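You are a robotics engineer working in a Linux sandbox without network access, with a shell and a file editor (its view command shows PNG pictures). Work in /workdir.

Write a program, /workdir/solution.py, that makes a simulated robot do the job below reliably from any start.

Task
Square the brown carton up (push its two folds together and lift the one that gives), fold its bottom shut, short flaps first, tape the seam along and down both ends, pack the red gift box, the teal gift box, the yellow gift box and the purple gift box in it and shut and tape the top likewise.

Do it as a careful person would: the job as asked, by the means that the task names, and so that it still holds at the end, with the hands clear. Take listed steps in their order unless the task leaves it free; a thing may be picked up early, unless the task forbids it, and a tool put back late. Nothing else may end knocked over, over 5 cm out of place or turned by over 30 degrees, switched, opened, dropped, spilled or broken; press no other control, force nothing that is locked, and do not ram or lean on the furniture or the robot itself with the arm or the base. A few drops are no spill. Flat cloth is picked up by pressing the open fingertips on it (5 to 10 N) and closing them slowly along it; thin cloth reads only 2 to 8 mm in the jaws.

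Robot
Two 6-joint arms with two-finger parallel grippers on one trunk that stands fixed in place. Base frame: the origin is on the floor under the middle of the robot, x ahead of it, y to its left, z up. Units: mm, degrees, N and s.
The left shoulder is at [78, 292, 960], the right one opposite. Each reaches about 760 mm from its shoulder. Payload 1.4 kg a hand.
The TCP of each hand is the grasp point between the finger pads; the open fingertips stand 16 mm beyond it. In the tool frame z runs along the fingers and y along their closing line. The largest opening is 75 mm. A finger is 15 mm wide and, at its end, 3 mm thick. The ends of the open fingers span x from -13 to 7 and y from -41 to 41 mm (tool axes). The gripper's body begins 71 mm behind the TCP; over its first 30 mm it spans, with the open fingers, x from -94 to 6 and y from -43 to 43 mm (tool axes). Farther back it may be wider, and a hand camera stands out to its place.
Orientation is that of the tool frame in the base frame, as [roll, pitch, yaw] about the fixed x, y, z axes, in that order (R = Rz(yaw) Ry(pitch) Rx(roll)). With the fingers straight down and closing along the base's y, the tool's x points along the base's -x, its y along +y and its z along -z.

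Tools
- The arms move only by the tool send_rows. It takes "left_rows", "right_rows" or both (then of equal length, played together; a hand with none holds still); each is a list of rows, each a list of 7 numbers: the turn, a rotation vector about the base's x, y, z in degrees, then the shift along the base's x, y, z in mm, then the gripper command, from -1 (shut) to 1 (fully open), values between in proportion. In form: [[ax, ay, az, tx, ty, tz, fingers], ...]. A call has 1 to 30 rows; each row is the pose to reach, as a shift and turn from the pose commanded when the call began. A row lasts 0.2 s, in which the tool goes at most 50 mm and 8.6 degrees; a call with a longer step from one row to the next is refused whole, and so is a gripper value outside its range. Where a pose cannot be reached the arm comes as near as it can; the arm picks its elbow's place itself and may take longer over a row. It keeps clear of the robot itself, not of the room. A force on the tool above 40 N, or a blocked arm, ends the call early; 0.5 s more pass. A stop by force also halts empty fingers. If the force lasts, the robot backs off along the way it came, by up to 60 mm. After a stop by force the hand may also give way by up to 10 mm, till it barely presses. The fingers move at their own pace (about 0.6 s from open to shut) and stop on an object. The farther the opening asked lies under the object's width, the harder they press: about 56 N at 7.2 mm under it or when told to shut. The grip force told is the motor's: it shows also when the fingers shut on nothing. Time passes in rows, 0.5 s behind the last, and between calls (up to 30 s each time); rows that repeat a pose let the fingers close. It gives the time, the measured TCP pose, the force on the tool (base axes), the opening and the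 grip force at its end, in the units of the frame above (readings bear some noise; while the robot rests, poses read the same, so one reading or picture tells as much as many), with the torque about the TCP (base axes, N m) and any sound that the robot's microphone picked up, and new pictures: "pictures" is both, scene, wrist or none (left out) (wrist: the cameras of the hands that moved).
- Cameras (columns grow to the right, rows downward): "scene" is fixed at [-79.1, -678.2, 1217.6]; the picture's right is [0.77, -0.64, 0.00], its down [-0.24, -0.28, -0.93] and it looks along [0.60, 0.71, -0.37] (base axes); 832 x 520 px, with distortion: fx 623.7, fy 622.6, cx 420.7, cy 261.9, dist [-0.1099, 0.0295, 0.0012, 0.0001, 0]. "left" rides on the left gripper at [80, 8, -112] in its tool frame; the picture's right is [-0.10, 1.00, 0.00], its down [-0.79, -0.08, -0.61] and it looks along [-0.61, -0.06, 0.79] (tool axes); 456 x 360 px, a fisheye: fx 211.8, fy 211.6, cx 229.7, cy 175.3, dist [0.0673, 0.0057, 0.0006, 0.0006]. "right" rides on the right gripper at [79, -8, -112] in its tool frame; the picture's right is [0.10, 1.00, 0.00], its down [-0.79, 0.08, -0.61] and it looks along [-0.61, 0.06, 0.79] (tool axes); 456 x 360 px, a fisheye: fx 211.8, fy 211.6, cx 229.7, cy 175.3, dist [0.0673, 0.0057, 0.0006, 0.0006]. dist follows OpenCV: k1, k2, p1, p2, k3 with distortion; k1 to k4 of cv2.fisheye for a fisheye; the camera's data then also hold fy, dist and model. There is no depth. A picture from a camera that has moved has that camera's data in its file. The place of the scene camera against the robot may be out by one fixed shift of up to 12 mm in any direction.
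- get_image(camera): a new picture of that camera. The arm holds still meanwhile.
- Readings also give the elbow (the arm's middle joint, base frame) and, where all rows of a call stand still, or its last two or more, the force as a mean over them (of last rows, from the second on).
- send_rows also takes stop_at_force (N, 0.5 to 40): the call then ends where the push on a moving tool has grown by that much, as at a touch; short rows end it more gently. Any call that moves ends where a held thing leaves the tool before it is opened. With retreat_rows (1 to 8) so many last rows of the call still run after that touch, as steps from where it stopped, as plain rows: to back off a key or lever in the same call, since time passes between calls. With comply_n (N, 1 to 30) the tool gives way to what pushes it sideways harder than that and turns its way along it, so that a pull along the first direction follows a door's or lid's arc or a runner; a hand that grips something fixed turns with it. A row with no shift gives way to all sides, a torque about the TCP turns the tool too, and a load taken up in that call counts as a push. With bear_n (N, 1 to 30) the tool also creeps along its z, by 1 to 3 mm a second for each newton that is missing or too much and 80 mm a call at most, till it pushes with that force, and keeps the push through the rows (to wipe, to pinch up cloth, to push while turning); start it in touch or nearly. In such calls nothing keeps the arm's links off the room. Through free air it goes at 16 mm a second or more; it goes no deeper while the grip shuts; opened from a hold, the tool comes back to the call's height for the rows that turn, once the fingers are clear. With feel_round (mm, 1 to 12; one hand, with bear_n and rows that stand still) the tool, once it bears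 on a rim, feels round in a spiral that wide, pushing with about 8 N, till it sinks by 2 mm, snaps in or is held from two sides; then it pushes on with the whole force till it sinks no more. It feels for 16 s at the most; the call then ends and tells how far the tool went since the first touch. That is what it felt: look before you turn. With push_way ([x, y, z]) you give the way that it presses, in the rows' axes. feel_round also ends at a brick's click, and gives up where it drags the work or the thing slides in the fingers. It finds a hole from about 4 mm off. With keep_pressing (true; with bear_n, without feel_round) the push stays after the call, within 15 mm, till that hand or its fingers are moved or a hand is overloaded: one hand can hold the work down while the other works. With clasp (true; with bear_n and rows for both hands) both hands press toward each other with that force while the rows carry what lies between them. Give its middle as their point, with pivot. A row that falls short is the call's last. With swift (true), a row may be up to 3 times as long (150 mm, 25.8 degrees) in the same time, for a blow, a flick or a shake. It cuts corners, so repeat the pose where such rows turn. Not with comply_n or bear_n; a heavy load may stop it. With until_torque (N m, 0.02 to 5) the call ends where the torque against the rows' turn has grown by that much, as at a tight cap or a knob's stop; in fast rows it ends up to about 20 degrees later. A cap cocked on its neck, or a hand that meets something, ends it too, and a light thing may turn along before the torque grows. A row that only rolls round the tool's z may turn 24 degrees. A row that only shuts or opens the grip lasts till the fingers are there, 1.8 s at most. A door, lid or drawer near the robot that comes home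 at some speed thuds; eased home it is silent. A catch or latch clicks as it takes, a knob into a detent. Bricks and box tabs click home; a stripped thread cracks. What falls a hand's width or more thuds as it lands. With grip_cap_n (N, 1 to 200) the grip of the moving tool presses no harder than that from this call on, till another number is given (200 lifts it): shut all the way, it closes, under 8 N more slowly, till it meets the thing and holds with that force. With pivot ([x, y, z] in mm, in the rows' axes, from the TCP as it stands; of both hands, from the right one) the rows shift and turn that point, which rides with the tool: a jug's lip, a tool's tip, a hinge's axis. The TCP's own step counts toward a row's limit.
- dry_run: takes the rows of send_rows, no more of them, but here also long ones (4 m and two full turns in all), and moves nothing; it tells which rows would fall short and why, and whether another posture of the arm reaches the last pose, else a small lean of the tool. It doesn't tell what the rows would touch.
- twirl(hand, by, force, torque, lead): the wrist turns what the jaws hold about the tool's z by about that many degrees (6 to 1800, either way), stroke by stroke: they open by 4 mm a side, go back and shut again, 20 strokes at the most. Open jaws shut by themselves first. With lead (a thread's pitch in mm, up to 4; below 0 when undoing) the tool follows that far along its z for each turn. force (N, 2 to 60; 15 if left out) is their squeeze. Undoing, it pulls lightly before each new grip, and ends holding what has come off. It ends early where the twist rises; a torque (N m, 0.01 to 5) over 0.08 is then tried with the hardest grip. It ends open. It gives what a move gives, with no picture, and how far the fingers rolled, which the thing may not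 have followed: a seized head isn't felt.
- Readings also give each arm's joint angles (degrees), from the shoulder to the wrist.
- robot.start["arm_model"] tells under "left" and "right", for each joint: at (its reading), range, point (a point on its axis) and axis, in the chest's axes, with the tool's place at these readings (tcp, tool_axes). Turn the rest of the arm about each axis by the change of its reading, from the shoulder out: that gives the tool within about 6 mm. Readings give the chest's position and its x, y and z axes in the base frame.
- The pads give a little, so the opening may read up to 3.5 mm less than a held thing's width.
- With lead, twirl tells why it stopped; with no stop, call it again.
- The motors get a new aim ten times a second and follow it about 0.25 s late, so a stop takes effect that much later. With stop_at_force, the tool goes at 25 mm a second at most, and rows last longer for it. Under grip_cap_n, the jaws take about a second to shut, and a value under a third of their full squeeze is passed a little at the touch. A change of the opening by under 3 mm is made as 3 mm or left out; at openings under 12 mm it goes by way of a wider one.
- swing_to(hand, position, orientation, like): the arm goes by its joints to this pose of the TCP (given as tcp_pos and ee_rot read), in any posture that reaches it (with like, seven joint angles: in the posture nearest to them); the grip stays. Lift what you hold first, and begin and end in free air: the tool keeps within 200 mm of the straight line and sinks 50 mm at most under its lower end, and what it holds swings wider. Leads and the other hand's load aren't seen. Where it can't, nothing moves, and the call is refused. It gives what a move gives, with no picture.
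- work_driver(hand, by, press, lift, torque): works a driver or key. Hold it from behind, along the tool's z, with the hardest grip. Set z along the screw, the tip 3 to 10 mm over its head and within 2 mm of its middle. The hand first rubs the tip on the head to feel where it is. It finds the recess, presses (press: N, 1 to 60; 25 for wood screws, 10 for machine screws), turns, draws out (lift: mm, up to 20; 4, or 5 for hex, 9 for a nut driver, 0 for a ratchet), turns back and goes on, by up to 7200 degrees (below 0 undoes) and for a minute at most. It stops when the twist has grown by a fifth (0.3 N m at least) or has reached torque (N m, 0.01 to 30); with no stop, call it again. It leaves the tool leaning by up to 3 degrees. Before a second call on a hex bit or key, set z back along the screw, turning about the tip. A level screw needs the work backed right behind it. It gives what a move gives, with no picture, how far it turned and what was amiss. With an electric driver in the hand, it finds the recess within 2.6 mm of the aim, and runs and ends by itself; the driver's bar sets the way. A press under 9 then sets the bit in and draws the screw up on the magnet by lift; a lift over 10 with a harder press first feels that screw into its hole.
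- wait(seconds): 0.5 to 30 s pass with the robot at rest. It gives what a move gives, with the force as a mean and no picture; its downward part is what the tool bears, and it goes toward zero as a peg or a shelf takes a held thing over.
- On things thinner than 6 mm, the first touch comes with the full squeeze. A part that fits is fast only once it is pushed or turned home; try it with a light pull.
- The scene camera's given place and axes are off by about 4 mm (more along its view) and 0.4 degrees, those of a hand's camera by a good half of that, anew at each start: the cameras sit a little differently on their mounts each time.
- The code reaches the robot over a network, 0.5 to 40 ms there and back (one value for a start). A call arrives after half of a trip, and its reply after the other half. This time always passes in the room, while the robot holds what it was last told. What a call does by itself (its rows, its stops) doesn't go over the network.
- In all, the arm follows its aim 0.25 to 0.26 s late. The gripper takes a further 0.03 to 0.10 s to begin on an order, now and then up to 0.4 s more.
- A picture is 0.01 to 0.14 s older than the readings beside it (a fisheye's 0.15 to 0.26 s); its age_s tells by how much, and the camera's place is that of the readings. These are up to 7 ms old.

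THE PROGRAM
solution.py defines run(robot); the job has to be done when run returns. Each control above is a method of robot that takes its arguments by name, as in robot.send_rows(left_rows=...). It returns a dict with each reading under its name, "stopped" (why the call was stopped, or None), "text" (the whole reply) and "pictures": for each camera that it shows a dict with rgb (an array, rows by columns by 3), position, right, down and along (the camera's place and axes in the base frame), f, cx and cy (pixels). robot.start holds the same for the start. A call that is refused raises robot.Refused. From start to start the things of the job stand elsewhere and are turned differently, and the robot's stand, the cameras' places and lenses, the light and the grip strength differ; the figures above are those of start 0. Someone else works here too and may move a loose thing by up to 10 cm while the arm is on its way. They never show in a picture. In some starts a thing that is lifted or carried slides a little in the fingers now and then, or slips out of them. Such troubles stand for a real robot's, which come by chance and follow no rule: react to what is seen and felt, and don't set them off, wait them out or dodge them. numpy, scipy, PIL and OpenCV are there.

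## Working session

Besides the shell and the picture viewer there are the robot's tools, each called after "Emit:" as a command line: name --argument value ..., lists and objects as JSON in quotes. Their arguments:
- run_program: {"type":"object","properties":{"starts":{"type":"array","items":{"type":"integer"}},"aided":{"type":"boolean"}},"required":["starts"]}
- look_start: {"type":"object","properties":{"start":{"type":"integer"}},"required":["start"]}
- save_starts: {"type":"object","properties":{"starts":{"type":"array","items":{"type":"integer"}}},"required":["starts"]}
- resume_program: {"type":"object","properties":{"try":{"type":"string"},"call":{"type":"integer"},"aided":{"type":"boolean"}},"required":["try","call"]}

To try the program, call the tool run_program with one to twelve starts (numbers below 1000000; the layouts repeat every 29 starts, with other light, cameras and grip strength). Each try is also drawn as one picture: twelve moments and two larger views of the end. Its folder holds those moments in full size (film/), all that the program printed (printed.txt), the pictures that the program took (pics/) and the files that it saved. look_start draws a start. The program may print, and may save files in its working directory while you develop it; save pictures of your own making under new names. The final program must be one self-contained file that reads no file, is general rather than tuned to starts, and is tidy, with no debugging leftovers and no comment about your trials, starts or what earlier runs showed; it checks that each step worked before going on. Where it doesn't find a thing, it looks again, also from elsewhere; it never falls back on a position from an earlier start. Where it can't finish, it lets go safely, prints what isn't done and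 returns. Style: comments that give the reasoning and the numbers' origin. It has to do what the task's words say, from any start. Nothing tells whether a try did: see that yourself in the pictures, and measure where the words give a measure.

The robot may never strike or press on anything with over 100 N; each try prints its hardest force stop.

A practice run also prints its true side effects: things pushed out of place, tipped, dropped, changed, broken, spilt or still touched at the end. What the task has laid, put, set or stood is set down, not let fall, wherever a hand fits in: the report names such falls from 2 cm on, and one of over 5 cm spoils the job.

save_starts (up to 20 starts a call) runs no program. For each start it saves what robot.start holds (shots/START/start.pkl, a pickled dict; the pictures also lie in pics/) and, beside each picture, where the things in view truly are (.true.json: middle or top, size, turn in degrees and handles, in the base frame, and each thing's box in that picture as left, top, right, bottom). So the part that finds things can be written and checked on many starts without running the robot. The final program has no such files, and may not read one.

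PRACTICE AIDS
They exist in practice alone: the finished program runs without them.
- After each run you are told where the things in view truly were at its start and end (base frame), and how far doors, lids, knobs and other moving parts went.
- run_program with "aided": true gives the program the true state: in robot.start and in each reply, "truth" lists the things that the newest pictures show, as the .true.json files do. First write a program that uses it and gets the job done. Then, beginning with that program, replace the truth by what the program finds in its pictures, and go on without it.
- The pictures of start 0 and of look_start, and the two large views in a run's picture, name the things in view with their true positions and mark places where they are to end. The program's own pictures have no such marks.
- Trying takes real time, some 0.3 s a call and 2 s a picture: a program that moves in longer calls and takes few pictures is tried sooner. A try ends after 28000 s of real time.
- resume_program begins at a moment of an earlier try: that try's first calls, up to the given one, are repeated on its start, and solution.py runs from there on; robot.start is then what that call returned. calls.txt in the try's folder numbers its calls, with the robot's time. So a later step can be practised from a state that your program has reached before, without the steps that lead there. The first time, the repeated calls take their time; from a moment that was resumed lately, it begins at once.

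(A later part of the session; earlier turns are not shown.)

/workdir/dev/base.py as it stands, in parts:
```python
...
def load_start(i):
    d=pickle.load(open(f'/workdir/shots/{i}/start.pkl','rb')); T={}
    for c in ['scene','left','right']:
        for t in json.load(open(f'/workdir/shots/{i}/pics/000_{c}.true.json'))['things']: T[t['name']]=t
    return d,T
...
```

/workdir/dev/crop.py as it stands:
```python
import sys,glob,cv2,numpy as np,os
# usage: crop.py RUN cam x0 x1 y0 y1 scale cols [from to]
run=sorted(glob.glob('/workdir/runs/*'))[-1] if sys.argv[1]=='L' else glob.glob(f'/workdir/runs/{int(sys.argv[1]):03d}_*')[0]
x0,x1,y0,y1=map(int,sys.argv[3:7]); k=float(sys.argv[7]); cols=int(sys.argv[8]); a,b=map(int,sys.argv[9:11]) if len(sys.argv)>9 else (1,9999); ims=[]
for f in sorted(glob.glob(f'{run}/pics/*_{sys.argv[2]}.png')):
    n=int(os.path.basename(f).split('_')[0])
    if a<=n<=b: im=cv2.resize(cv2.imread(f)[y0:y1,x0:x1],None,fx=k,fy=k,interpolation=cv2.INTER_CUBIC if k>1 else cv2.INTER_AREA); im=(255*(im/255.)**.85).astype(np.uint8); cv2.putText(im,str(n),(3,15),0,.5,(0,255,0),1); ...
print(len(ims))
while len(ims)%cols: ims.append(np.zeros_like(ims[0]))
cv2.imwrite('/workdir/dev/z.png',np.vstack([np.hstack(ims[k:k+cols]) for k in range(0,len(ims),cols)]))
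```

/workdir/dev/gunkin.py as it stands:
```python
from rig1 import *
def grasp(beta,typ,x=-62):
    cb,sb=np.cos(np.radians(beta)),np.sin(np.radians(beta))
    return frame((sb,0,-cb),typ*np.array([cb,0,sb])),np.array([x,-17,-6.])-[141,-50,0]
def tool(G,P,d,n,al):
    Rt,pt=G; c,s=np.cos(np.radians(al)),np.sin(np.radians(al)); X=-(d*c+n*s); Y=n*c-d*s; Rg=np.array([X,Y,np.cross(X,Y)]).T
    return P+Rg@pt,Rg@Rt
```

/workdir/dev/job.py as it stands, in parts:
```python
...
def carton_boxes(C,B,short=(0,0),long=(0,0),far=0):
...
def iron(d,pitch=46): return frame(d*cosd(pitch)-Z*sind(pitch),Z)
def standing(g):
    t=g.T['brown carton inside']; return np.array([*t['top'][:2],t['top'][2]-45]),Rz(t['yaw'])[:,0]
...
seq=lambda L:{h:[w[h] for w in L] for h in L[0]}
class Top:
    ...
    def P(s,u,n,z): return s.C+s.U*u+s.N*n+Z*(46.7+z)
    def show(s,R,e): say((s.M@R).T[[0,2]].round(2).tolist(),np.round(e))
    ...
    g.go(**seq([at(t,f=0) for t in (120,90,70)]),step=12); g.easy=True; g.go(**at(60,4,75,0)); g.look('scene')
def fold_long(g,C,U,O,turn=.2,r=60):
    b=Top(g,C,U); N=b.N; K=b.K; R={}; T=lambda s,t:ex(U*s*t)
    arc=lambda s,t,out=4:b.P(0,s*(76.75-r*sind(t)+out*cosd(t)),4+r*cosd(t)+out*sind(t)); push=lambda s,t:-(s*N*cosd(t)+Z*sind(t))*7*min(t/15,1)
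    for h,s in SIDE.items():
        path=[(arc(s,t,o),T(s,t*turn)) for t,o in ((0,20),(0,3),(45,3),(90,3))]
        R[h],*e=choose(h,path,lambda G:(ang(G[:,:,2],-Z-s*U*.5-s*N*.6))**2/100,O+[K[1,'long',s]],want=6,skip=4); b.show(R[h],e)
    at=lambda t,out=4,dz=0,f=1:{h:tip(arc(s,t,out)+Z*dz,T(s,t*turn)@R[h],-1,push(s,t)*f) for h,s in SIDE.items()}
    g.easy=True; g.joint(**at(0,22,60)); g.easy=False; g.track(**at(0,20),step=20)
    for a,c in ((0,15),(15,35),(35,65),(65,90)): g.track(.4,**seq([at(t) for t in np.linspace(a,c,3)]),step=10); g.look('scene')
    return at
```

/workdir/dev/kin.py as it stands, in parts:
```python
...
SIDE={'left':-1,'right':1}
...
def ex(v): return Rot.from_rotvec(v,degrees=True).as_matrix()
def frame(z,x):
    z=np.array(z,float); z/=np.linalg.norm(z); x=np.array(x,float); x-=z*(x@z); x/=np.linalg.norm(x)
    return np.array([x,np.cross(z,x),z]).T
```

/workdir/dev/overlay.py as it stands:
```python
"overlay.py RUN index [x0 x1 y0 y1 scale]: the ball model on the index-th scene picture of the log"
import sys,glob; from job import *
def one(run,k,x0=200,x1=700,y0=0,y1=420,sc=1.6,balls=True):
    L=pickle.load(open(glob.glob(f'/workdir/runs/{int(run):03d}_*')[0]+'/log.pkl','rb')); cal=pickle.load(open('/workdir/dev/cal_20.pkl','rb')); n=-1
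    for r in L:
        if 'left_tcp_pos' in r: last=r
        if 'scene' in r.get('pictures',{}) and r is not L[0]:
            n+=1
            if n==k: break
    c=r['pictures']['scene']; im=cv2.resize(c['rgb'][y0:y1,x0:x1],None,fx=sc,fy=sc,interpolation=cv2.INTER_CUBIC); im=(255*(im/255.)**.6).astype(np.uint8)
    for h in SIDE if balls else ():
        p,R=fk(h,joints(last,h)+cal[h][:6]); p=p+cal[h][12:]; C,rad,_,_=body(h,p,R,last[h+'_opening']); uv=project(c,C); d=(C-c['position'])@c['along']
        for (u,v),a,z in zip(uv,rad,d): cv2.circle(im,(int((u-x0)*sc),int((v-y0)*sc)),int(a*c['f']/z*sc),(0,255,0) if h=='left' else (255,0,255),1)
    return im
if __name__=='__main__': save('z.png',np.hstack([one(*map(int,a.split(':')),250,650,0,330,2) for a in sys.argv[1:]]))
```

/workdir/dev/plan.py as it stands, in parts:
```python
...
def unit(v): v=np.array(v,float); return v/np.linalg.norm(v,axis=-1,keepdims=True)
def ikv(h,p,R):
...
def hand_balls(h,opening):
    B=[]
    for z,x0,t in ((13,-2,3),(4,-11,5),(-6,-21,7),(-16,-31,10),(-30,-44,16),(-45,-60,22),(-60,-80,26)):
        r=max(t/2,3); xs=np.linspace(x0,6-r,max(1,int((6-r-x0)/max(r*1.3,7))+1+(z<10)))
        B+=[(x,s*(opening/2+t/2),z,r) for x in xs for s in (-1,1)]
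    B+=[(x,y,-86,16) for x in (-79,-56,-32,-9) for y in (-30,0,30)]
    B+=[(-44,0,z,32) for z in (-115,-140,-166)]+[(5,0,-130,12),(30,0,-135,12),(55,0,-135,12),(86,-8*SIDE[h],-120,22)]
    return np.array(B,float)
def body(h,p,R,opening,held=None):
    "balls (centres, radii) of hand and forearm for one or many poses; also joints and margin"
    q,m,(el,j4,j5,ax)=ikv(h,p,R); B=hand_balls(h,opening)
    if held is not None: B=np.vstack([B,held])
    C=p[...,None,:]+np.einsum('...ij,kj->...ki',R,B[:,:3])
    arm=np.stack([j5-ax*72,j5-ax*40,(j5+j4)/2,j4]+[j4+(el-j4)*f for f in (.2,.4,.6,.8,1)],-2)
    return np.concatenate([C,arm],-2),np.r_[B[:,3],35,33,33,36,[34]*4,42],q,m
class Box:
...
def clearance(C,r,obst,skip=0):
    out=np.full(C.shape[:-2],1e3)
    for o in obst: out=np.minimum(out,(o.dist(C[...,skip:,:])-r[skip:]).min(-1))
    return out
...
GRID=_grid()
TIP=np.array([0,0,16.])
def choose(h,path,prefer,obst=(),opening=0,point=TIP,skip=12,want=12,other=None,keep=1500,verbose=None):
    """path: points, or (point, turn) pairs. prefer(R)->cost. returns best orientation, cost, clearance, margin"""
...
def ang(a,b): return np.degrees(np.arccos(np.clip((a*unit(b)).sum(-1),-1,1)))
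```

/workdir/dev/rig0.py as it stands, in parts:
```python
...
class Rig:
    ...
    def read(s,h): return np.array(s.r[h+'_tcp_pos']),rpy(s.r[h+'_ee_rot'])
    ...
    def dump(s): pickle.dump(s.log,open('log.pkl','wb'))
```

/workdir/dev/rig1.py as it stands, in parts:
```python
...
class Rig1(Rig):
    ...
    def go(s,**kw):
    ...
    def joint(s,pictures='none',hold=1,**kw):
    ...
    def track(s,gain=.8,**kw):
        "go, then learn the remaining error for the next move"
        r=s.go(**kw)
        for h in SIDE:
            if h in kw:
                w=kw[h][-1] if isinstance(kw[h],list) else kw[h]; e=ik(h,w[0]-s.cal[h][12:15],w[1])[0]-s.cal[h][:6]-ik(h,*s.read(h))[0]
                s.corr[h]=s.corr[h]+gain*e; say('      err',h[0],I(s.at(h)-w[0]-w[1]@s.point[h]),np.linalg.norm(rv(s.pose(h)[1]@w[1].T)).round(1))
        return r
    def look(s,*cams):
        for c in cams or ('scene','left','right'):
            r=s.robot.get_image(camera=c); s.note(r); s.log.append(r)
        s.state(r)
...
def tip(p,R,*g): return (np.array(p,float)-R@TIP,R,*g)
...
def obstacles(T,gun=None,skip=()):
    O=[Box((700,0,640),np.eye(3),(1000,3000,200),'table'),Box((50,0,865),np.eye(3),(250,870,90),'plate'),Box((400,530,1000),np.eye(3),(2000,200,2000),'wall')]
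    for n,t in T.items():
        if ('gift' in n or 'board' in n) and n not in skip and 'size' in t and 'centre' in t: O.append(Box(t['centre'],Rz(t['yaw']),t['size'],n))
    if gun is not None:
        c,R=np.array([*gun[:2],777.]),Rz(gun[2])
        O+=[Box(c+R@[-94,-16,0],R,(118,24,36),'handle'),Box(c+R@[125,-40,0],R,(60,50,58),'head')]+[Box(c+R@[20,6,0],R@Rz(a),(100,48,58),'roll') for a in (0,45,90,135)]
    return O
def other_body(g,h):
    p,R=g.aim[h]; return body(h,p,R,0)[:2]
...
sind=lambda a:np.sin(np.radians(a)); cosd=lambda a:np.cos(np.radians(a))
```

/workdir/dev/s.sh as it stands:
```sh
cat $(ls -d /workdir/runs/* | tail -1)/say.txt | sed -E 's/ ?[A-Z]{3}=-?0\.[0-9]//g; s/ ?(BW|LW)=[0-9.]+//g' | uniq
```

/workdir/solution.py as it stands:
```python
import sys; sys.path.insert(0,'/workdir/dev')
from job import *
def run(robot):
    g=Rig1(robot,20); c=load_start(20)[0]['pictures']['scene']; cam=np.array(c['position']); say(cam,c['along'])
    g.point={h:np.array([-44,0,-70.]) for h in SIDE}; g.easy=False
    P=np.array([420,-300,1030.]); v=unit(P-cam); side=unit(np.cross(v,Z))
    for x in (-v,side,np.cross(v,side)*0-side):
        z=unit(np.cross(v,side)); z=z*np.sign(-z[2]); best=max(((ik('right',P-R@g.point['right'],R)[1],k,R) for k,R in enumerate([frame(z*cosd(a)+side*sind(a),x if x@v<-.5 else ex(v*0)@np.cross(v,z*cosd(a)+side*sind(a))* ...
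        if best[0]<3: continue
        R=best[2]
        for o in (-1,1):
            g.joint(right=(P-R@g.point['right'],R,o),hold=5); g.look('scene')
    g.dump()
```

View /workdir/dev/z.png

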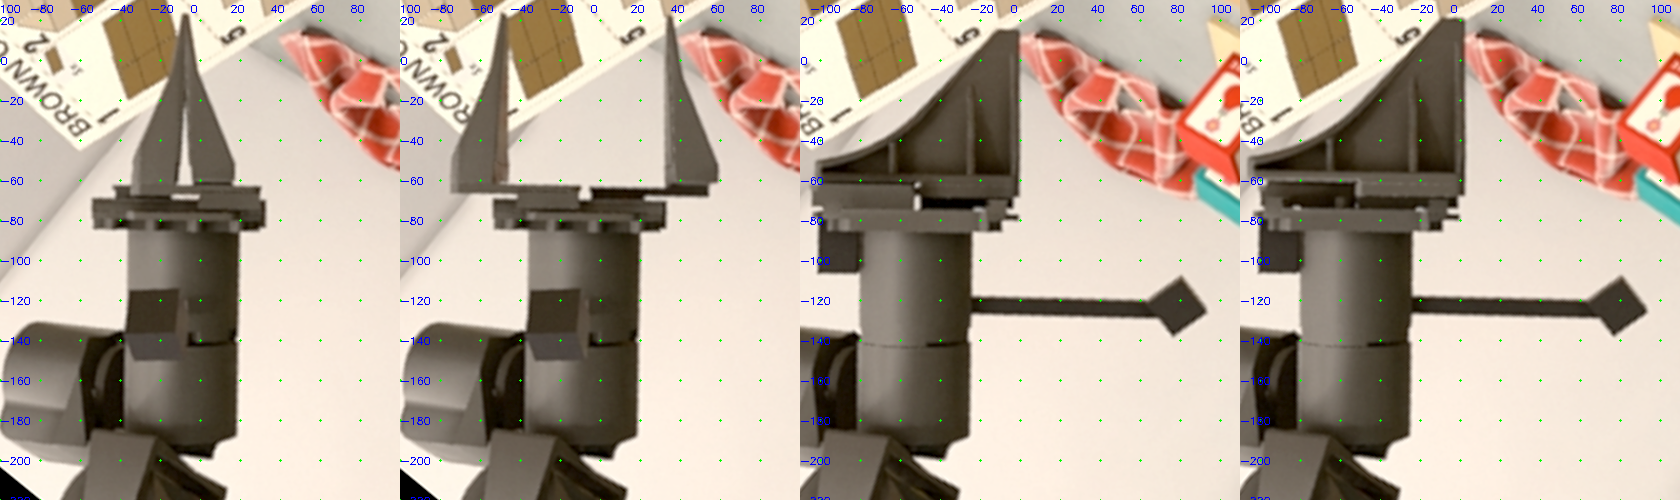

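```bash
cd /workdir
cat runs/019_start20/solution.py; cat runs/019_start20/say.txt | cut -c1-150 | head -70
```

```text
import sys; sys.path.insert(0,'/workdir/dev')
from gunkin import *
o=np.array([402.43,-151.05,0]); Rc=Rz(-83.6); W=lambda u,v,z:o+Rc@[u,v,z]; U=Rc[:,0]; V=Rc[:,1]
A=grasp(0,-1,-62); B=grasp(12,1,-47)
def lying(G,turn):
    R0=Rz(-10); c=np.array([460,-529,777.])+R0@[36.5,7.5,0]; Rg=Rz(-10+turn); return c+Rg@(G[1]+[104.5,-57.5,0]),Rg@G[0]
PATH=[(245,800,55),(245,765,55),(215,765,60),(170,765,65),(110,765,75),(110,765,100),(110,765,125),(110,765,140),(110,765,150),(105,772,155),(90,800,150),(90,840,130)]
RL=frame((.3,-.6,-1),(-1,0,0))
def run(robot):
    g=Rig1(robot,20); g.gun=True
    p,R=lying(A,0)
    g.joint(right=(p+60*Z,R,.3),left=tip(W(-70,0,800),RL,-1)); g.settle(1,right=(p+60*Z,R,.3))
    g.go(right=(p,R,.3),step=12,left=tip(W(-70,0,748),RL,-1,-10*Z)); g.settle(1,right=(p,R,.3))
    g.go(right=(p,R,-1),hold=5); g.go(right=(p+25*Z,R,-1),step=8); g.look('right')
    g.go(right=[(lying(A,a)[0]+25*Z,lying(A,a)[1]) for a in (10,20,30,40)],turn=4); p,R=lying(A,40)
    g.go(right=(p,R,-1),step=5); g.go(right=(p,R,.3),hold=3); g.go(right=(p+80*Z,R,.3)); g.look('right')
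    p,R=lying(B,40)
    g.joint(right=(p+70*Z,R,.3)); g.settle(1,right=(p+70*Z,R,.3))
    g.go(right=(p,R,.3),step=12); g.settle(1,right=(p,R,.3)); g.look('right')
    g.go(right=(p,R,-1),hold=5); g.go(right=(p+40*Z,R,-1),step=8); g.look('right','scene')
    g.go(right=(p+200*Z,R,-1),step=20); g.look('right')
    g.point=dict(g.point,right=B[0].T@-B[1]); g.loc=lambda p:Rc.T@(p-o)
    w=tool(B,W(245,85,850),-U,Z,55); g.joint(right=(*w,-1)); g.settle(right=w); g.look('right','scene')
    for k,(u,z,al) in enumerate(PATH):
        g.go(right=(*tool(B,W(u,85,z),-U,Z,al),-1,-4*Z*(z<770)),step=8,turn=4); g.look('right','scene')
    g.dump()
if __name__=='__main__':
    for G,t in ((A,0),(A,40),(B,40)): C,r,q,m=body('right',*lying(G,t),50); print(q,m,clearance(C,r,obstacles({})))
    L=body('left',*tip(W(-70,0,748),RL),0); print(L[2:])
    for u,z,al in PATH: C,r,q,m=body('right',*tool(B,W(u,85,z),-U,Z,al),20); print(q,m,clearance(C,r,obstacles({})),(np.linalg.norm(C[:,None]-L[0],axis=-1)-r[:,None]-L[1]).min())
1 59.0 l(398,-79,804) F[ 0.5 -1.3 -2.1] o0 r(396,-533,818) F[ 0.2 -0.6 -1.3] o49  
2 59.9 r(399,-536,817) F[-0.1 -0.8 -2.2] o49  
3 62.6 l(379,-60,747) F[  2.5  -7.3 -18.2] o0 r(398,-535,763) F[ 0.1 -1.  -4.7] o49  
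4 63.5 r(395,-533,760) F[ 0.  -1.2 -6.2] o49  
5 65.4 r(396,-536,759) F[-0.  -0.8 -6. ] o22  
6 67.0 r(393,-535,763) F[-0.4 -0.1  2.7] o22  
    FBF=0.1 FTF=0.0 G[ 463 -526  778]y-10.0t1 LBF=0.0 LTF=0.0 LW=2.0 RBF=-0.0 RW=2.0 [ 403 -153  742]y-84.0t0
8 70.1 r(425,-601,766) F[0.1 0.3 0.9] o22  
9 72.0 r(428,-603,761) F[ 0.4 -1.9 -6.1] o22  
10 73.5 r(427,-604,759) F[ 0.1 -1.2 -4.6] o49  
11 74.9 r(423,-600,822) F[ 0.6 -0.5  0.3] o49  
    BBF=0.0 BW=178.0 FBF=0.1 FTF=0.0 G[ 476 -548  777]y27.0t0 LBF=0.0 LTF=0.0 LW=2.0 [ 403 -154  742]y-84.0t0
13 81.2 r(441,-589,825) F[-0.2  0.2  0.6] o49  
14 82.1 r(441,-589,826) F[-0.3  0.3  0.8] o49  
15 84.0 r(440,-590,761) F[ 0.5  0.8 -1.1] o49  
16 85.0 r(439,-589,755) F[ 0.2  1.  -0.6] o49  
    BW=178.0 FBF=0.1 FTF=0.0 G[ 476 -548  777]y27.0t0 LBF=0.0 LTF=0.0 LW=2.0 RW=2.0 [ 404 -155  742]y-84.0t0
18 87.0 r(440,-590,754) F[ 0.3  0.8 -0.6] o22  
19 88.9 r(428,-586,771) F[-0.9  0.5  6.3] o22  
    BW=178.0 FBF=0.1 FTF=0.0 G[ 466 -545  790]y29.0t4 LBF=0.0 LTF=0.0 LW=2.0 RBF=-0.0 RW=2.0 [ 404 -156  742]y-84.0t0
22 91.5 r(433,-590,937) F[-0.1  1.4  4. ] o22  
    BBF=0.0 BTF=0.0 BW=178.0 FBF=0.1 FTF=0.0 G[ 472 -553  957]y29.0t3 LBF=0.0 LTF=0.0 LW=2.0 [ 404 -156  742]y-84.0t0
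25 100.8 r(234,53,811) F[-0.8 -0.   6. ] o22  
26 101.9 r(245,79,843) F[-2.5  0.6  7.1] o22  
27 102.8 r(245,82,847) F[-2.2  0.6  6.7] o22  
    BBF=0.0 BTF=0.0 BW=178.0 FBF=0.1 FTF=0.0 G[ 506 -346  985]y-86.0t88 LBF=0.0 LTF=0.0 LW=2.0 [ 405 -157  742]y-84.0t0
30 105.0 r(245,86,804) F[-1.   0.1  5.2] o22  
    BTF=0.0 BW=178.0 FBF=0.1 FTF=0.0 G[ 508 -345  942]y-84.0t89 LBF=0.0 LTF=0.0 LW=2.0 RTF=-0.0 [ 405 -157  742]y-84.0t0
33 107.7 r(244,88,771) F[-1.3  0.5  1.8] o22  
    BTF=0.5 BW=178.0 FBF=0.1 FTF=0.0 G[ 510 -344  910]y-84.0t89 LBF=0.0 LTF=0.0 LW=2.0 RTF=-0.1 [ 405 -158  742]y-84.0t0
36 109.0 r(223,87,771) F[-5.6  2.2  5.7] o22  
    BTF=0.5 BW=178.0 FBF=0.1 FTF=0.0 G[ 507 -333  912]y-84.0t89 LBF=0.0 LTF=0.0 LW=2.0 RTF=-0.1 [ 405 -158  742]y-84.0t0
39 110.6 r(178,88,771) F[-4.3  1.3  4.4] o22  
    BTF=0.5 BW=178.0 FBF=0.1 FTF=0.0 G[ 504 -300  914]y-84.0t89 LBF=0.0 LTF=0.0 LW=2.0 RTF=-0.1 [ 405 -158  742]y-84.0t0
42 112.2 r(120,90,771) F[-1.5  0.1  1.4] o22  
    BTF=0.5 BW=178.0 FBF=0.1 FTF=0.0 G[ 500 -267  914]y-83.0t90 LBF=0.0 LTF=0.0 LW=2.0 RTF=-0.1 RW=2.0 [ 405 -158  742]y-84.0t0
45 115.3 r(124,94,769) F[ 0.6 -0.3 -0.6] o22  
    BTF=0.5 BW=178.0 FBF=0.1 FTF=0.0 G[ 510 -326  898]y91.0t91 LBF=0.0 LTF=0.0 LW=2.0 RTF=-0.1 RW=2.0 [ 405 -158  742]y-84.0t0
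48 118.3 r(125,102,768) F[-1.7 -3.5  0.1] o22  
    BTF=0.5 BW=178.0 FBF=0.1 FTF=0.0 G[ 522 -373  857]y92.0t93 LBF=0.0 LTF=0.0 LW=2.0 RTF=-0.1 RW=2.0 [ 405 -158  742]y-84.0t0
51 120.4 r(137,116,772) F[ 2.5  3.2 -4.6] o22  
    BTF=0.5 FBF=0.1 FTF=0.0 G[ 535 -397  842]y89.0t98 LBF=0.0 LTF=0.0 LW=2.0 RTF=-0.1 RW=2.0 [ 405 -158  742]y-84.0t0
54 122.2 r(140,124,788) F[ 5.3  7.9 -8. ] o22  
    BTF=0.6 FBF=0.1 FTF=0.1 G[ 539 -408  839]y93.0t97 LBF=0.0 LTF=0.0 LW=2.0 RTF=-0.1 RW=2.0 [ 405 -158  742]y-84.0t0
```

```bash
cd /workdir; python3 - <<'E'
s=open('dev/plan.py').read()
s=s.replace("((13,-2,3),(4,-11,5),(-6,-21,7),(-16,-31,10),(-30,-44,16),(-45,-60,22),(-60,-80,26))","((13,-6,3),(4,-18,4),(-6,-31,7),(-16,-42,10),(-29,-56,16),(-42,-70,22),(-57,-83,25))").replace("B+=[(x,y,-86,16) for x in (-79,-56,-32,-9) for y in (-30,0,30)]","B+=[(x,y,-78,11) for x in (-84,-64,-44,-24,-4) for y in (-34,0,34)]+[(-82,0,-96,14)]").replace("(-44,0,z,32) for z in (-115,-140,-166)","(-44,0,z,31) for z in (-108,-137,-166)").replace("-120,22)","-120,20)")
open('dev/plan.py','w').write(s)
s=open('dev/job.py').read()
s=s[:s.index('def fold_long(')]+'''def fold_long(g,C,U,O,turn=.2,r=56):
    b=Top(g,C,U); N=b.N; K=b.K; R={}; T=lambda s,t:ex(U*s*t)
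    arc=lambda s,t,out=4:b.P(0,s*(76.75-r*sind(t)+out*cosd(t)),4+r*cosd(t)+out*sind(t)); push=lambda s,t:-(s*N*cosd(t)+Z*sind(t))*5.5*min(t/15,1)
    for h,s in SIDE.items():
        path=[(arc(s,t,o),T(s,t*turn)) for t,o in ((0,20),(0,3),(45,3),(90,3))]; sep=unit(U*.8+N*.6)
        R[h],*e=choose(h,path,lambda G:(ang(G[:,:,2],-Z-s*U*.6-s*N*.6))**2/100,O+[Box(C-s*sep*400,frame(Z,sep),(800,2000,2000))],want=12,skip=0); b.show(R[h],e)
    at=lambda t,out=4,dz=0,f=1:{h:tip(arc(s,t,out)+Z*dz,T(s,t*turn)@R[h],-1,push(s,t)*f) for h,s in SIDE.items()}
    g.easy=True; g.joint(**at(0,30,60)); g.track(**at(0,28),step=20); g.easy=False
    for a,c in ((0,20),(20,55),(55,90)): g.track(.4,**seq([at(t) for t in np.linspace(a,c,3)]),step=10); g.look('scene')
    g.go(**at(92),hold=25); g.look('scene'); g.corr={h:np.zeros(6) for h in SIDE}
    g.go(**seq([at(t,f=0) for t in (70,45)]),step=12); g.easy=True; g.go(**at(35,15,60,0)); g.look('scene')
from gunkin import grasp,tool
GA=grasp(0,-1,-85); GB=grasp(12,1,-47)
def lying(gun,G,turn):
    c=np.array([*gun[:2],777.])+Rz(gun[2])@[36.5,7.5,0]; Rg=Rz(gun[2]+turn); return c+Rg@(G[1]+[104.5,-57.5,0]),Rg@G[0]
def take_gun(g,gun,turn=40):
    g.point=dict(g.point,right=np.zeros(3)); g.easy=False; g.gun=True; g.loc=lambda p:p
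    p,R=lying(gun,GA,0); g.joint(right=(p+120*Z,R,.3)); g.track(right=(p+50*Z,R)); g.track(right=(p+4*Z,R),step=12)
    g.go(right=(p+2*Z,R,-1),hold=5,grip_cap_n=200); g.go(right=(p+2*Z,R,-1,2.5*Z),step=8)
    g.go(right=[(lying(gun,GA,a)[0]+2*Z,lying(gun,GA,a)[1],-1,2.5*Z) for a in np.linspace(0,turn,5)],turn=4); p,R=lying(gun,GA,turn)
    g.go(right=(p,R,-1),step=5); g.go(right=(p,R,.3),hold=3); g.go(right=(p+80*Z,R,.3)); g.look('right')
    t=g.T.get('red tape gun',{'centre':gun,'yaw':gun[2]+turn}); p,R=lying((*t['centre'][:2],t['yaw']),GB,0)
    g.joint(right=(p+70*Z,R,.3)); g.track(right=(p+45*Z,R,.3)); g.track(right=(p,R,.3),step=12); g.track(right=(p,R,.3))
    g.go(right=(p,R,-1),hold=5); g.go(right=(p+40*Z,R,-1,4.5*Z),step=8); g.go(right=(p+200*Z,R,-1,4.5*Z),step=20); g.look('right')
'''
open('dev/job.py','w').write(s)
E
cat > solution.py <<'E'
import sys; sys.path.insert(0,'/workdir/dev')
from job import *
def run(robot):
    g=Rig1(robot,20); g.n0=94
    O=obstacles(load_start(20)[1],(460,-529,-10)); g.look('scene')
    pose=lambda:standing(g) if g.r['clock'] else (np.array([506,-149.5,866]),Rz(-81.5)[:,0])
    fold_long(g,*pose(),O)
    g.joint(right=tip((450,-400,1080),frame((.6,0,-1),(-1,0,0))))
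    take_gun(g,(460,-529,-10)); g.look('scene')
    g.dump()
E
OMP_NUM_THREADS=1 python3 dev/fake.py 2>&1| grep -v '^ *$' | grep -v err | tail -34
```

```text
[[-0.58, 0.81, 0.14], [0.52, 0.49, -0.7]] [ 1. 10. 13.]
[[-0.19, 0.06, 0.98], [-0.96, 0.21, -0.19]] [911. -81.   5.]
eased right 1.0
96 0.0 l(0,-107,120) F(0,1,0) o0 r(0,107,120) F(-1,1,0) o0  
eased right 1.0
97 0.0 l(0,-105,60) F(0,1,0) o0 r(0,105,60) F(-1,1,0) o0  
98 0.0 l(-17,-37,54) F(0,1,0) o0 r(-3,62,47) F(-1,1,0) o0  
100 0.0 l(-15,-36,10) F(0,1,0) o0 r(0,37,16) F(-1,1,0) o0  
102 0.0 l(-8,-46,-24) F(0,1,0) o0 r(2,28,-12) F(-1,1,0) o0  
104 0.0 l(-4,-37,-14) F(0,1,0) o0 r(1,25,-6) F(-1,1,0) o0  
106 0.0 l(0,-40,46) F(0,1,0) o0 r(0,40,46) F(-1,1,0) o0  
eased right 2.0
107 0.0 l(0,-57,118) F(0,1,0) o0 r(0,57,118) F(-1,1,0) o0  
109 0.0 r(239,-92,167) F(-1,1,0) o0  
110 0.0 r(373,-531,891) F(-1,1,0) o49  
111 0.0 r(373,-531,821) F(-1,1,0) o49  
112 0.0 r(373,-531,775) F(-1,1,0) o49  
113 0.0 r(373,-531,773) F(-1,1,0) o0  
114 0.0 r(374,-533,779) F(-1,1,0) o0  
115 0.0 r(406,-614,781) F(-1,1,0) o0  
116 0.0 r(404,-610,771) F(-1,1,0) o0  
117 0.0 r(404,-610,771) F(-1,1,0) o49  
118 0.0 r(404,-610,851) F(-1,1,0) o49  
120 0.0 r(428,-567,841) F(-1,1,0) o49  
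121 0.0 r(428,-567,816) F(-1,1,0) o49  
122 0.0 r(428,-567,771) F(-1,1,0) o49  
123 0.0 r(428,-567,771) F(-1,1,0) o49  
124 0.0 r(428,-567,771) F(-1,1,0) o0  
125 0.0 r(438,-571,828) F(-1,1,0) o0  
126 0.0 r(434,-567,988) F(-1,1,0) o0  
```

```bash
cd /workdir; python3 - <<'E'
s=open('dev/job.py').read()
s=s.replace("sep=unit(U*.8+N*.6)","sep=U").replace("b.P(0,s*(76.75-r*sind(t)+out*cosd(t)),4+r","b.P(s*2,s*(76.75-r*sind(t)+out*cosd(t)),4+r").replace("(800,2000,2000))],want=12,skip=0)","(800,2000,2000)),K[1,'long',s]][:len(O)+1],want=10,skip=16,keep=4000)")
open('dev/job.py','w').write(s)
E
OMP_NUM_THREADS=1 python3 dev/fake.py 2>&1| grep -v '^ *$' | grep -v err | head -4
```

```text
[[-0.13, -0.66, -0.74], [0.54, 0.58, -0.61]] [ 9.  2. 12.]
[[0.52, -0.11, -0.85], [-0.78, 0.36, -0.52]] [49. -4. 13.]
eased right 3.0
96 0.0 l(-2,-107,120) F(0,1,0) o0 r(2,107,120) F(-1,1,0) o0  
```

```bash
cd /workdir; cat >> dev/plan.py <<'E'
def candidates(h,path,prefer,obst,opening=0,point=TIP,skip=12,want=12,keep=3000,top=250):
    path=[w if isinstance(w,tuple) else (w,np.eye(3)) for w in path]; G=GRID; cost=prefer(G); marg=np.full(len(G),99.)
    for p,T in path: R=T@G; marg=np.minimum(marg,ikv(h,p-R@point,R)[1])
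    cost=cost+np.maximum(0,14-marg)**2/20+1e3*(marg<5); i=np.argsort(cost)[:keep]; G,cost,marg=G[i],cost[i],marg[i]; cl=np.full(len(G),99.)
    for p,T in path: R=T@G; C,r,_,_=body(h,p-R@point,R,opening); cl=np.minimum(cl,clearance(C,r,obst,skip))
    cost=cost+np.maximum(0,want-cl)**2/10; i=np.argsort(cost)[:top]
    return G[i],cost[i],C[i],r
def pair(A,B,want=22):
    "candidates of two hands -> the best two that keep apart at the last point of their paths"
    ia,ib=[np.flatnonzero(X[3]>=8)[::1] for X in (A,B)]; a=A[2][:,ia].astype('f4'); b=B[2][:,ib].astype('f4'); m=a.mean((0,1)); a=a-m; b=(b-m).reshape(-1,3); rr=A[3][ia][:,None,None]+B[3][ib]; best=(1e9,)
    for i in range(len(a)):
        if A[1][i]+B[1][0]>best[0]: break
        d=np.sqrt(np.maximum((a[i]**2).sum(1)[:,None]+(b**2).sum(1)-2*a[i]@b.T,0)).reshape(len(ia),-1,len(ib))-rr; d=d.min((0,2))
        c=A[1][i]+B[1]+np.maximum(0,want-d)**2/10; j=c.argmin()
        if c[j]<best[0]: best=(c[j],A[0][i],B[0][j],d[j])
    return best
E
python3 - <<'E'
s=open('dev/job.py').read()
i=s.index("        R[h],*e=choose(h,path,lambda G:(ang(G[:,:,2],-Z-s*U*.6"); j=s.index("\n",i)
s=s[:i]+"""        R[h]=candidates(h,path,lambda G:(ang(G[:,:,2],-Z-s*U*.6-s*N*.6))**2/100+ang(G[:,:,2]*[1,1,1],-s*N).clip(90)**2/100-81,O+[b.K['wall','long',-1],b.K['wall','long',1],Box(C,b.B,(227,101,157))],want=8)
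    c,R['left'],R['right'],d=pair(R['left'],R['right']); b.show(R['left'],[c,d]); b.show(R['right'],[])"""+s[j:]
open('dev/job.py','w').write(s)
E
time OMP_NUM_THREADS=1 python3 dev/fake.py 2>&1| grep -v '^ *$' | grep -v err | head -4
```

```text
[[0.62, -0.78, -0.03], [0.59, 0.49, -0.64]] [59. 21.]
[[0.55, 0.47, -0.69], [-0.83, 0.25, -0.49]] []
eased right 3.0
96 0.0 l(-2,-107,120) F(0,1,0) o0 r(2,107,120) F(-1,1,0) o0  
real	0m5.294s
user	0m5.063s
sys	0m0.225s
```

```bash
cd /workdir; python3 - <<'E'
s=open('dev/plan.py').read()
i=s.index('def candidates(')
t=s[i:].replace("for p,T in path: R=T@G; marg","for p,T,*_ in path: R=T@G; marg").replace("for p,T in path: R=T@G; C,r,_,_=body(h,p-R@point,R,opening); cl=np.minimum(cl,clearance(C,r,obst,skip))","""for p,T,*near in path:
        R=T@G; C,r,_,_=body(h,p-R@point,R,opening); cl=np.minimum(cl,clearance(C,r,obst,skip))
        if near: cl=np.minimum(cl,want+2*clearance(C,r,near))""")
open('dev/plan.py','w').write(s[:i]+t)
s=open('dev/job.py').read()
s=s.replace("path=[(arc(s,t,o),T(s,t*turn)) for t,o in ((0,20),(0,3),(45,3),(90,3))]; sep=U","path=[(arc(s,t,o),T(s,t*turn),carton_boxes(C,b.B,long=(t,t))[1,'long',s]) for t,o in ((0,20),(0,7),(45,7),(90,7))]").replace("+ang(G[:,:,2]*[1,1,1],-s*N).clip(90)**2/100-81","")
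open('dev/job.py','w').write(s)
E
time OMP_NUM_THREADS=1 python3 dev/fake.py 2>&1| grep -v '^ *$' | grep -v err | head -4
```

```text
[[-0.38, 0.86, 0.35], [0.52, 0.51, -0.68]] [41. 24.]
[[0.18, -0.7, -0.69], [-0.64, 0.45, -0.63]] []
eased right 5.0
96 0.0 l(-2,-107,120) F(0,1,0) o0 r(2,107,120) F(-1,1,0) o0  
real	0m6.053s
user	0m5.874s
sys	0m0.168s
```

Emit:
resume_program --try "runs/038_start20" --call 94 --aided true

```text
start 20: the program ran to its end; ended at 293 s after 34 calls; force stops 0; side effects: tape gun is still touched; picture: runs/041_start20/film.png
truly, at the start (base frame, mm): red gift box middle [485.0, 70.0, 786.0], turned 89.0 degrees; brown carton inside top [358.0, -156.0, 818.0], turned -84.0 degrees; teal gift box middle [492.0, 170.0, 786.0], turned 82.0 degrees; yellow gift box middle [385.0, 77.0, 786.0], turned 84.0 degrees; purple gift box middle [393.0, 177.0, 786.0], turned 91.0 degrees; brown carton left bottom flap middle [314.0, -126.0, 748.0], turned to 0.0 degrees (shut 90.0, open 0.0); brown carton front bottom flap middle [314.0, -161.0, 742.0], turned to 0.0 degrees (shut 90.0, open 0.0); brown carton left wall middle [399.0, -117.0, 748.0], turned to 2.0 degrees (shut 90.0, open 0.0); brown carton back bottom flap middle [331.0, -310.0, 751.0], turned to 0.0 degrees (shut 90.0, open 0.0); brown carton back wall middle [419.0, -301.0, 751.0], turned to 178.0 degrees (shut 90.0, open 0.0); brown carton right bottom flap middle [338.0, -345.0, 744.0], turned to -0.0 degrees (shut 90.0, open 0.0); brown carton left top flap middle [483.0, -107.0, 748.0], turned to 0.0 degrees (shut 90.0, open 0.0); brown carton front top flap middle [491.0, -142.0, 742.0], turned to 0.0 degrees (shut 90.0, open 0.0); brown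 carton right wall middle [423.0, -336.0, 744.0], turned to 2.0 degrees (shut 90.0, open 0.0); gift board middle [439.0, 123.0, 744.0], turned 86.0 degrees; brown carton back top flap middle [507.0, -291.0, 751.0], turned to 0.0 degrees (shut 90.0, open 0.0)
truly, at the end (base frame, mm): brown carton middle [495.0, -135.0, 866.0], turned -122.0 degrees; red gift box middle [484.0, 79.0, 786.0], turned 95.0 degrees; brown carton inside top [560.0, -175.0, 911.0], turned -122.0 degrees; teal gift box middle [492.0, 170.0, 786.0], turned 82.0 degrees; yellow gift box middle [385.0, 77.0, 786.0], turned 84.0 degrees; purple gift box middle [393.0, 177.0, 786.0], turned 91.0 degrees; red tape gun middle [473.0, -557.0, 974.0], turned 30.0 degrees; brown carton front bottom flap middle [494.0, -134.0, 955.0], turned to -1.3 degrees (shut 90.0, open 0.0); brown carton right bottom flap middle [521.0, -241.0, 913.0], turned to 90.4 degrees (shut 90.0, open 0.0); brown carton back bottom flap middle [605.0, -210.0, 950.0], turned to 31.1 degrees (shut 90.0, open 0.0); brown carton left bottom flap middle [596.0, -114.0, 911.0], turned to 92.9 degrees (shut 90.0, open 0.0); tape board middle [461.0, -534.0, 744.0], turned -100.0 degrees; brown carton right wall middle [500.0, -273.0, 866.0], turned to 87.4 degrees (shut 90.0, open 0.0); brown carton left wall middle [617.0, -82.0, 866.0], turned to 87.4 degrees (shut 90.0, open 0.0); brown carton back wall middle [622.0, -221.0, 866.0], turned to 92.6 degrees (shut 90.0, open 0.0); brown carton front top flap middle [494.0, -135.0, 778.0], turned to -0.7 degrees (shut 90.0, open 0.0)
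truly, parts that move: brown carton left bottom flap turns from 90 (shut) to 0 (open) degrees: 0 at the start, 0 to 154 on the way, 92.9 at the end; brown carton front bottom flap turns from 90 (shut) to 0 (open) degrees: 0 at the start, -6.8 to 12.7 on the way, -1.3 at the end; brown carton left wall turns from 90 (shut) to 0 (open) degrees: 2 at the start, 2 to 88.4 on the way, 87.4 at the end; brown carton back bottom flap turns from 90 (shut) to 0 (open) degrees: 0 at the start, 0 to 54.8 on the way, 31.1 at the end; brown carton back wall turns from 90 (shut) to 0 (open) degrees: 178 at the start, 91.6 to 178 on the way, 92.6 at the end; brown carton right bottom flap turns from 90 (shut) to 0 (open) degrees: -0 at the start, -1 to 149.9 on the way, 90.4 at the end; brown carton left top flap turns from 90 (shut) to 0 (open) degrees: 0 at the start, 0 to 0 on the way, 0 at the end; brown carton front top flap turns from 90 (shut) to 0 (open) degrees: 0 at the start, -3.2 to 0.5 on the way, -0.7 at the end
```

```bash
cd /workdir; sh dev/s.sh; python3 dev/crop.py L scene 200 830 0 520 0.6 4
```

```text
state restored
    BBF=1.3 LBF=93.3 RBF=90.8 RW=88.3 [ 429 -156  866]y-82.0t90
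[[-0.35, 0.89, 0.29], [0.48, 0.44, -0.76]] [41. 21.]
[[-0.51, -0.83, -0.22], [-0.48, 0.48, -0.73]] []
eased right 5.0
96 239.2 l(0,-105,124) F(-3,7,-4) o0 r(1,108,125) F(-2,0,-1) o0  
97 240.7 l(0,-105,68) F(-1,1,0) o0 r(1,105,66) F(-1,0,-1) o0  
      err l (0,-2,8) 0.5
      err r (0,1,6) 1.1
98 243.2 l(-6,-62,53) F(7,-2,0) o0 r(-2,57,53) F(-7,-2,-4) o0  
      err l (-1,4,-5) 1.1
      err r (-4,3,-5) 1.7
    BBF=37.8 BTF=2.1 FBF=12.7 LBF=93.2 RBF=90.6 RW=88.3 [ 434 -143  866]y-88.0t90
100 245.3 l(-6,-68,11) F(10,-4,-1) o0 r(3,47,42) F(-8,-1,-5) o0  
      err l (-35,-1,-29) 8.2
      err r (13,1,3) 2.4
    BBF=54.8 BTF=2.3 FBF=3.2 LBF=93.1 RBF=90.6 RW=87.4 [ 439 -143  866]y-88.0t90
102 247.7 l(-15,-12,2) F(5,-6,-3) o0 r(4,18,8) F(0,0,-9) o0  
      err l (7,14,-6) 3.5
      err r (-2,-2,0) 2.4
    BBF=31.1 FBF=-6.3 FTF=-1.8 LBF=93.0 RBF=90.4 RW=87.5 [ 498 -132  866]y-121.0t90
104 253.4 l(-12,-13,2) F(0,-1,-5) o0 r(4,21,11) F(-2,-1,-11) o0  
    BBF=31.1 FBF=-6.8 FTF=-3.2 LBF=93.0 RBF=90.4 RW=87.5 [ 499 -133  866]y-121.0t90
106 255.9 l(-1,-38,48) F(-2,2,0) o0 r(1,40,53) F(3,0,0) o0  
107 257.3 l(-1,-55,126) F(2,-4,3) o0 r(0,58,126) F(7,1,4) o0  
    BBF=31.1 BTF=1.3 FBF=-1.3 LBF=92.9 RBF=90.4 RW=87.4 [ 495 -135  866]y-122.0t90
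109 260.4 r(241,-88,170) F(0,0,1) o0  
110 263.3 r(374,-526,897) F(-1,0,-1) o49  
111 264.6 r(376,-527,829) F(0,1,0) o49  
      err r (2,4,8) 1.4
112 266.4 r(373,-530,776) F(2,-1,-2) o49  
      err r (-1,1,1) 0.6
113 268.1 r(373,-533,775) F(0,0,-2) o22  
114 269.0 r(373,-533,775) F(-2,1,0) o22  
115 272.3 r(404,-613,777) F(2,-2,1) o22  
116 273.6 r(405,-613,777) F(1,-1,-3) o22  
117 275.1 r(404,-612,773) F(1,-1,-1) o49  
118 276.4 r(404,-609,846) F(2,-1,1) o49  
    BBF=31.1 FBF=-1.3 G[ 471 -553  777]y30.0t0 LBF=92.9 RBF=90.4 RW=87.4 [ 495 -135  866]y-122.0t90
120 282.9 r(439,-588,841) F(0,0,1) o49  
121 283.9 r(441,-590,825) F(-2,3,-1) o49  
      err r (2,1,9) 1.5
122 285.6 r(437,-590,772) F(0,0,-1) o49  
      err r (-1,1,1) 0.1
123 286.5 r(438,-590,771) F(1,-1,-2) o49  
      err r (-1,1,0) 0.3
124 288.2 r(440,-592,772) F(2,-2,-2) o22  
125 290.5 r(438,-592,803) F(1,0,6) o22  
126 293.1 r(440,-593,970) F(6,-7,7) o22  
    BBF=31.1 FBF=-1.3 G[ 473 -557  974]y30.0t1 LBF=92.9 RBF=90.4 RW=87.4 [ 495 -135  866]y-122.0t90
7
```

View /workdir/dev/z.png

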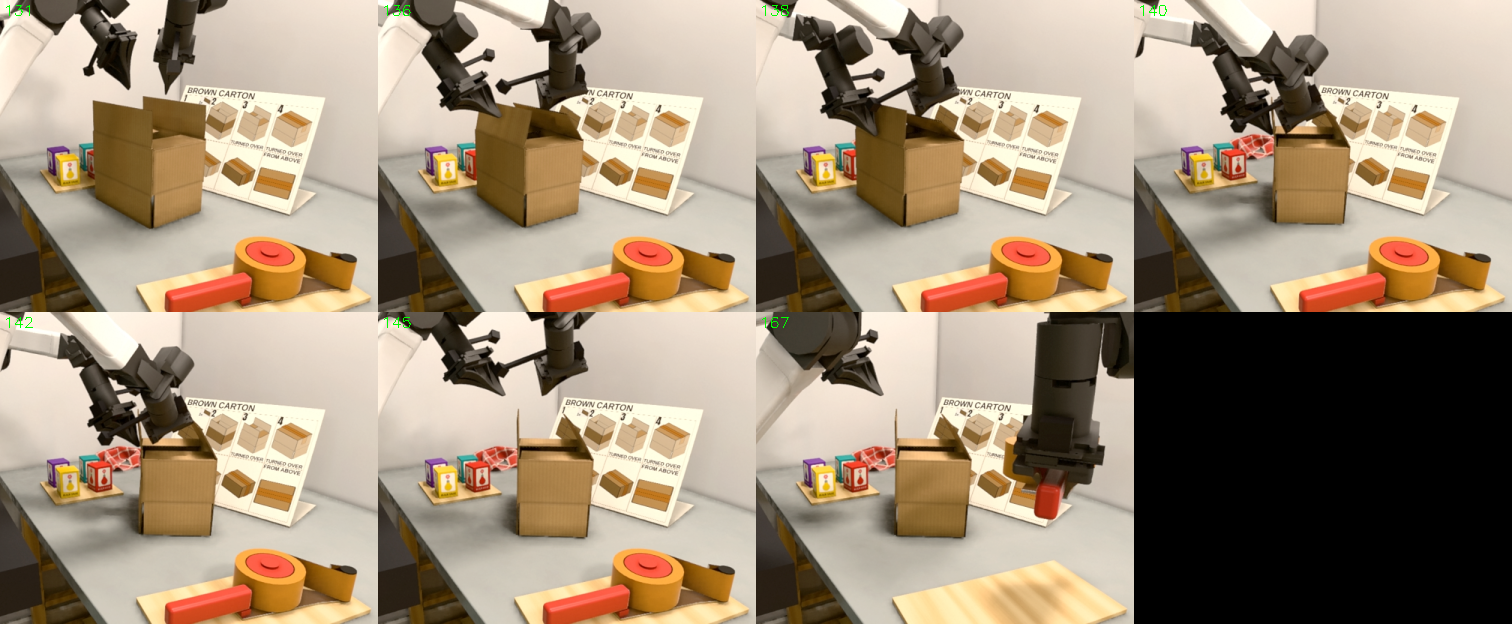

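```bash
cd /workdir
python3 - <<'E'
s=open('dev/job.py').read()
i=s.index('def fold_long('); j=s.index('from gunkin')
s=s[:i]+'''def fold_one(g,b,h,u,O,hold,stops=(20,45,70,92),r=58,mid=None):
    s=SIDE[h]; N,U=b.N,b.U; o=[k for k in SIDE if k!=h][0]
    arc=lambda t,out=4:b.P(u,s*(76.75-r*sind(t)+out*cosd(t)),4+r*cosd(t)+out*sind(t)); push=lambda t:-(s*N*cosd(t)+Z*sind(t))*5.5*min(t/15,1)
    R,*e=choose(h,[arc(t,d) for t,d in ((0,25),(0,4),(45,4),(90,4))],lambda G:(ang(G[:,:,2],-Z-s*U*.6-s*N*.4))**2/100+ang(G[:,:,0],(-1,0,-.5))**2/1000,O+[Box(b.C,b.B,(227,101,157))],want=15,other=other_body(g,o),keep=3000); b.show(R,e)
    at=lambda t,out=4,dz=0,f=1,F=0*Z:tip(arc(t,out)+Z*dz,R,-1,push(t)*f+F)
    g.easy=True; g.joint(**{h:at(0,40,60)}); g.track(**{h:at(0,36)},step=20); g.easy=False; a=0
    for c in stops: g.track(.4,**{h:[at(t) for t in np.linspace(a,c,3)]},step=10); g.look('scene'); a=c
    return at
def fold_long(g,C,U,O):
    b=Top(g,C,U); R=iron(Rz(-12)@-U,52); g.easy=False; g.point={h:TIP for h in SIDE}
    g.easy=True; g.joint(right=tip(b.P(55,10,100),R,-1)); g.easy=False; g.track(right=tip(b.P(50,28,20),R),step=15); g.go(right=tip(b.P(50,28,6),R,-1,-15*Z),step=6); g.look('scene')
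    L=fold_one(g,b,'left',-10,O,None); g.go(left=L(90,F=-12*Z),step=8)
    g.corr['right']=np.zeros(6); g.easy=True; g.go(right=[tip(b.P(50,28,20),R),tip(b.P(60,10,110),R)],step=15)
    Rr=fold_one(g,b,'right',45,O,None)
    g.go(right=Rr(92),hold=25); g.look('scene'); g.corr={h:np.zeros(6) for h in SIDE}
    g.go(left=[L(t,f=0) for t in (90,70,45)],right=[Rr(t,f=0) for t in (90,70,45)],step=12); g.easy=True; g.go(left=L(35,15,60,0),right=Rr(35,15,60,0)); g.look('scene')
'''+s[j:]
open('dev/job.py','w').write(s)
E
OMP_NUM_THREADS=1 python3 dev/fake.py 2>&1| grep -v '^ *$' | grep -v err | head -24
```

```text
eased right 4.0
96 0.0 r(55,10,100) F(-1,1,0) o0  
97 0.0 r(50,28,20) F(-1,1,0) o0  
98 0.0 r(74,4,-69) F(-1,1,0) o0  
[[0.33, -0.93, -0.15], [0.52, 0.31, -0.8]] [ 5.  9. 13.]
100 0.0 l(-10,-117,122) F(0,1,0) o0  
101 0.0 l(-10,-113,62) F(0,1,0) o0  
102 0.0 l(-23,-25,54) F(0,1,0) o0  
104 0.0 l(-23,-31,25) F(0,1,0) o0  
106 0.0 l(-20,-37,1) F(0,1,0) o0  
108 0.0 l(-15,-44,-17) F(0,1,0) o0  
110 0.0 l(-67,-66,-93) F(0,1,0) o0  
eased right 5.0
111 0.0 r(60,10,110) F(-1,1,0) o0  
[[-0.94, -0.28, 0.2], [-0.32, 0.47, -0.83]] [31. 11. 11.]
eased right 5.0
112 0.0 r(45,117,122) F(-1,1,0) o0  
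113 0.0 r(45,113,62) F(-1,1,0) o0  
114 0.0 r(40,29,38) F(-1,1,0) o0  
116 0.0 r(46,20,25) F(-1,1,0) o0  
118 0.0 r(50,19,12) F(-1,1,0) o0  
120 0.0 r(51,26,1) F(-1,1,0) o0  
122 0.0 r(49,23,3) F(-1,1,0) o0  
124 0.0 l(-10,-39,48) F(0,1,0) o0 r(45,39,48) F(-1,1,0) o0  
```

```bash
cd /workdir; sed -i 's/L(90,F=-12\*Z)/L(90,F=-8*Z)/; s/R,-1,-15\*Z),step=6/R,-1,-14*Z),step=6/' dev/job.py
```

```text
(no output)
```

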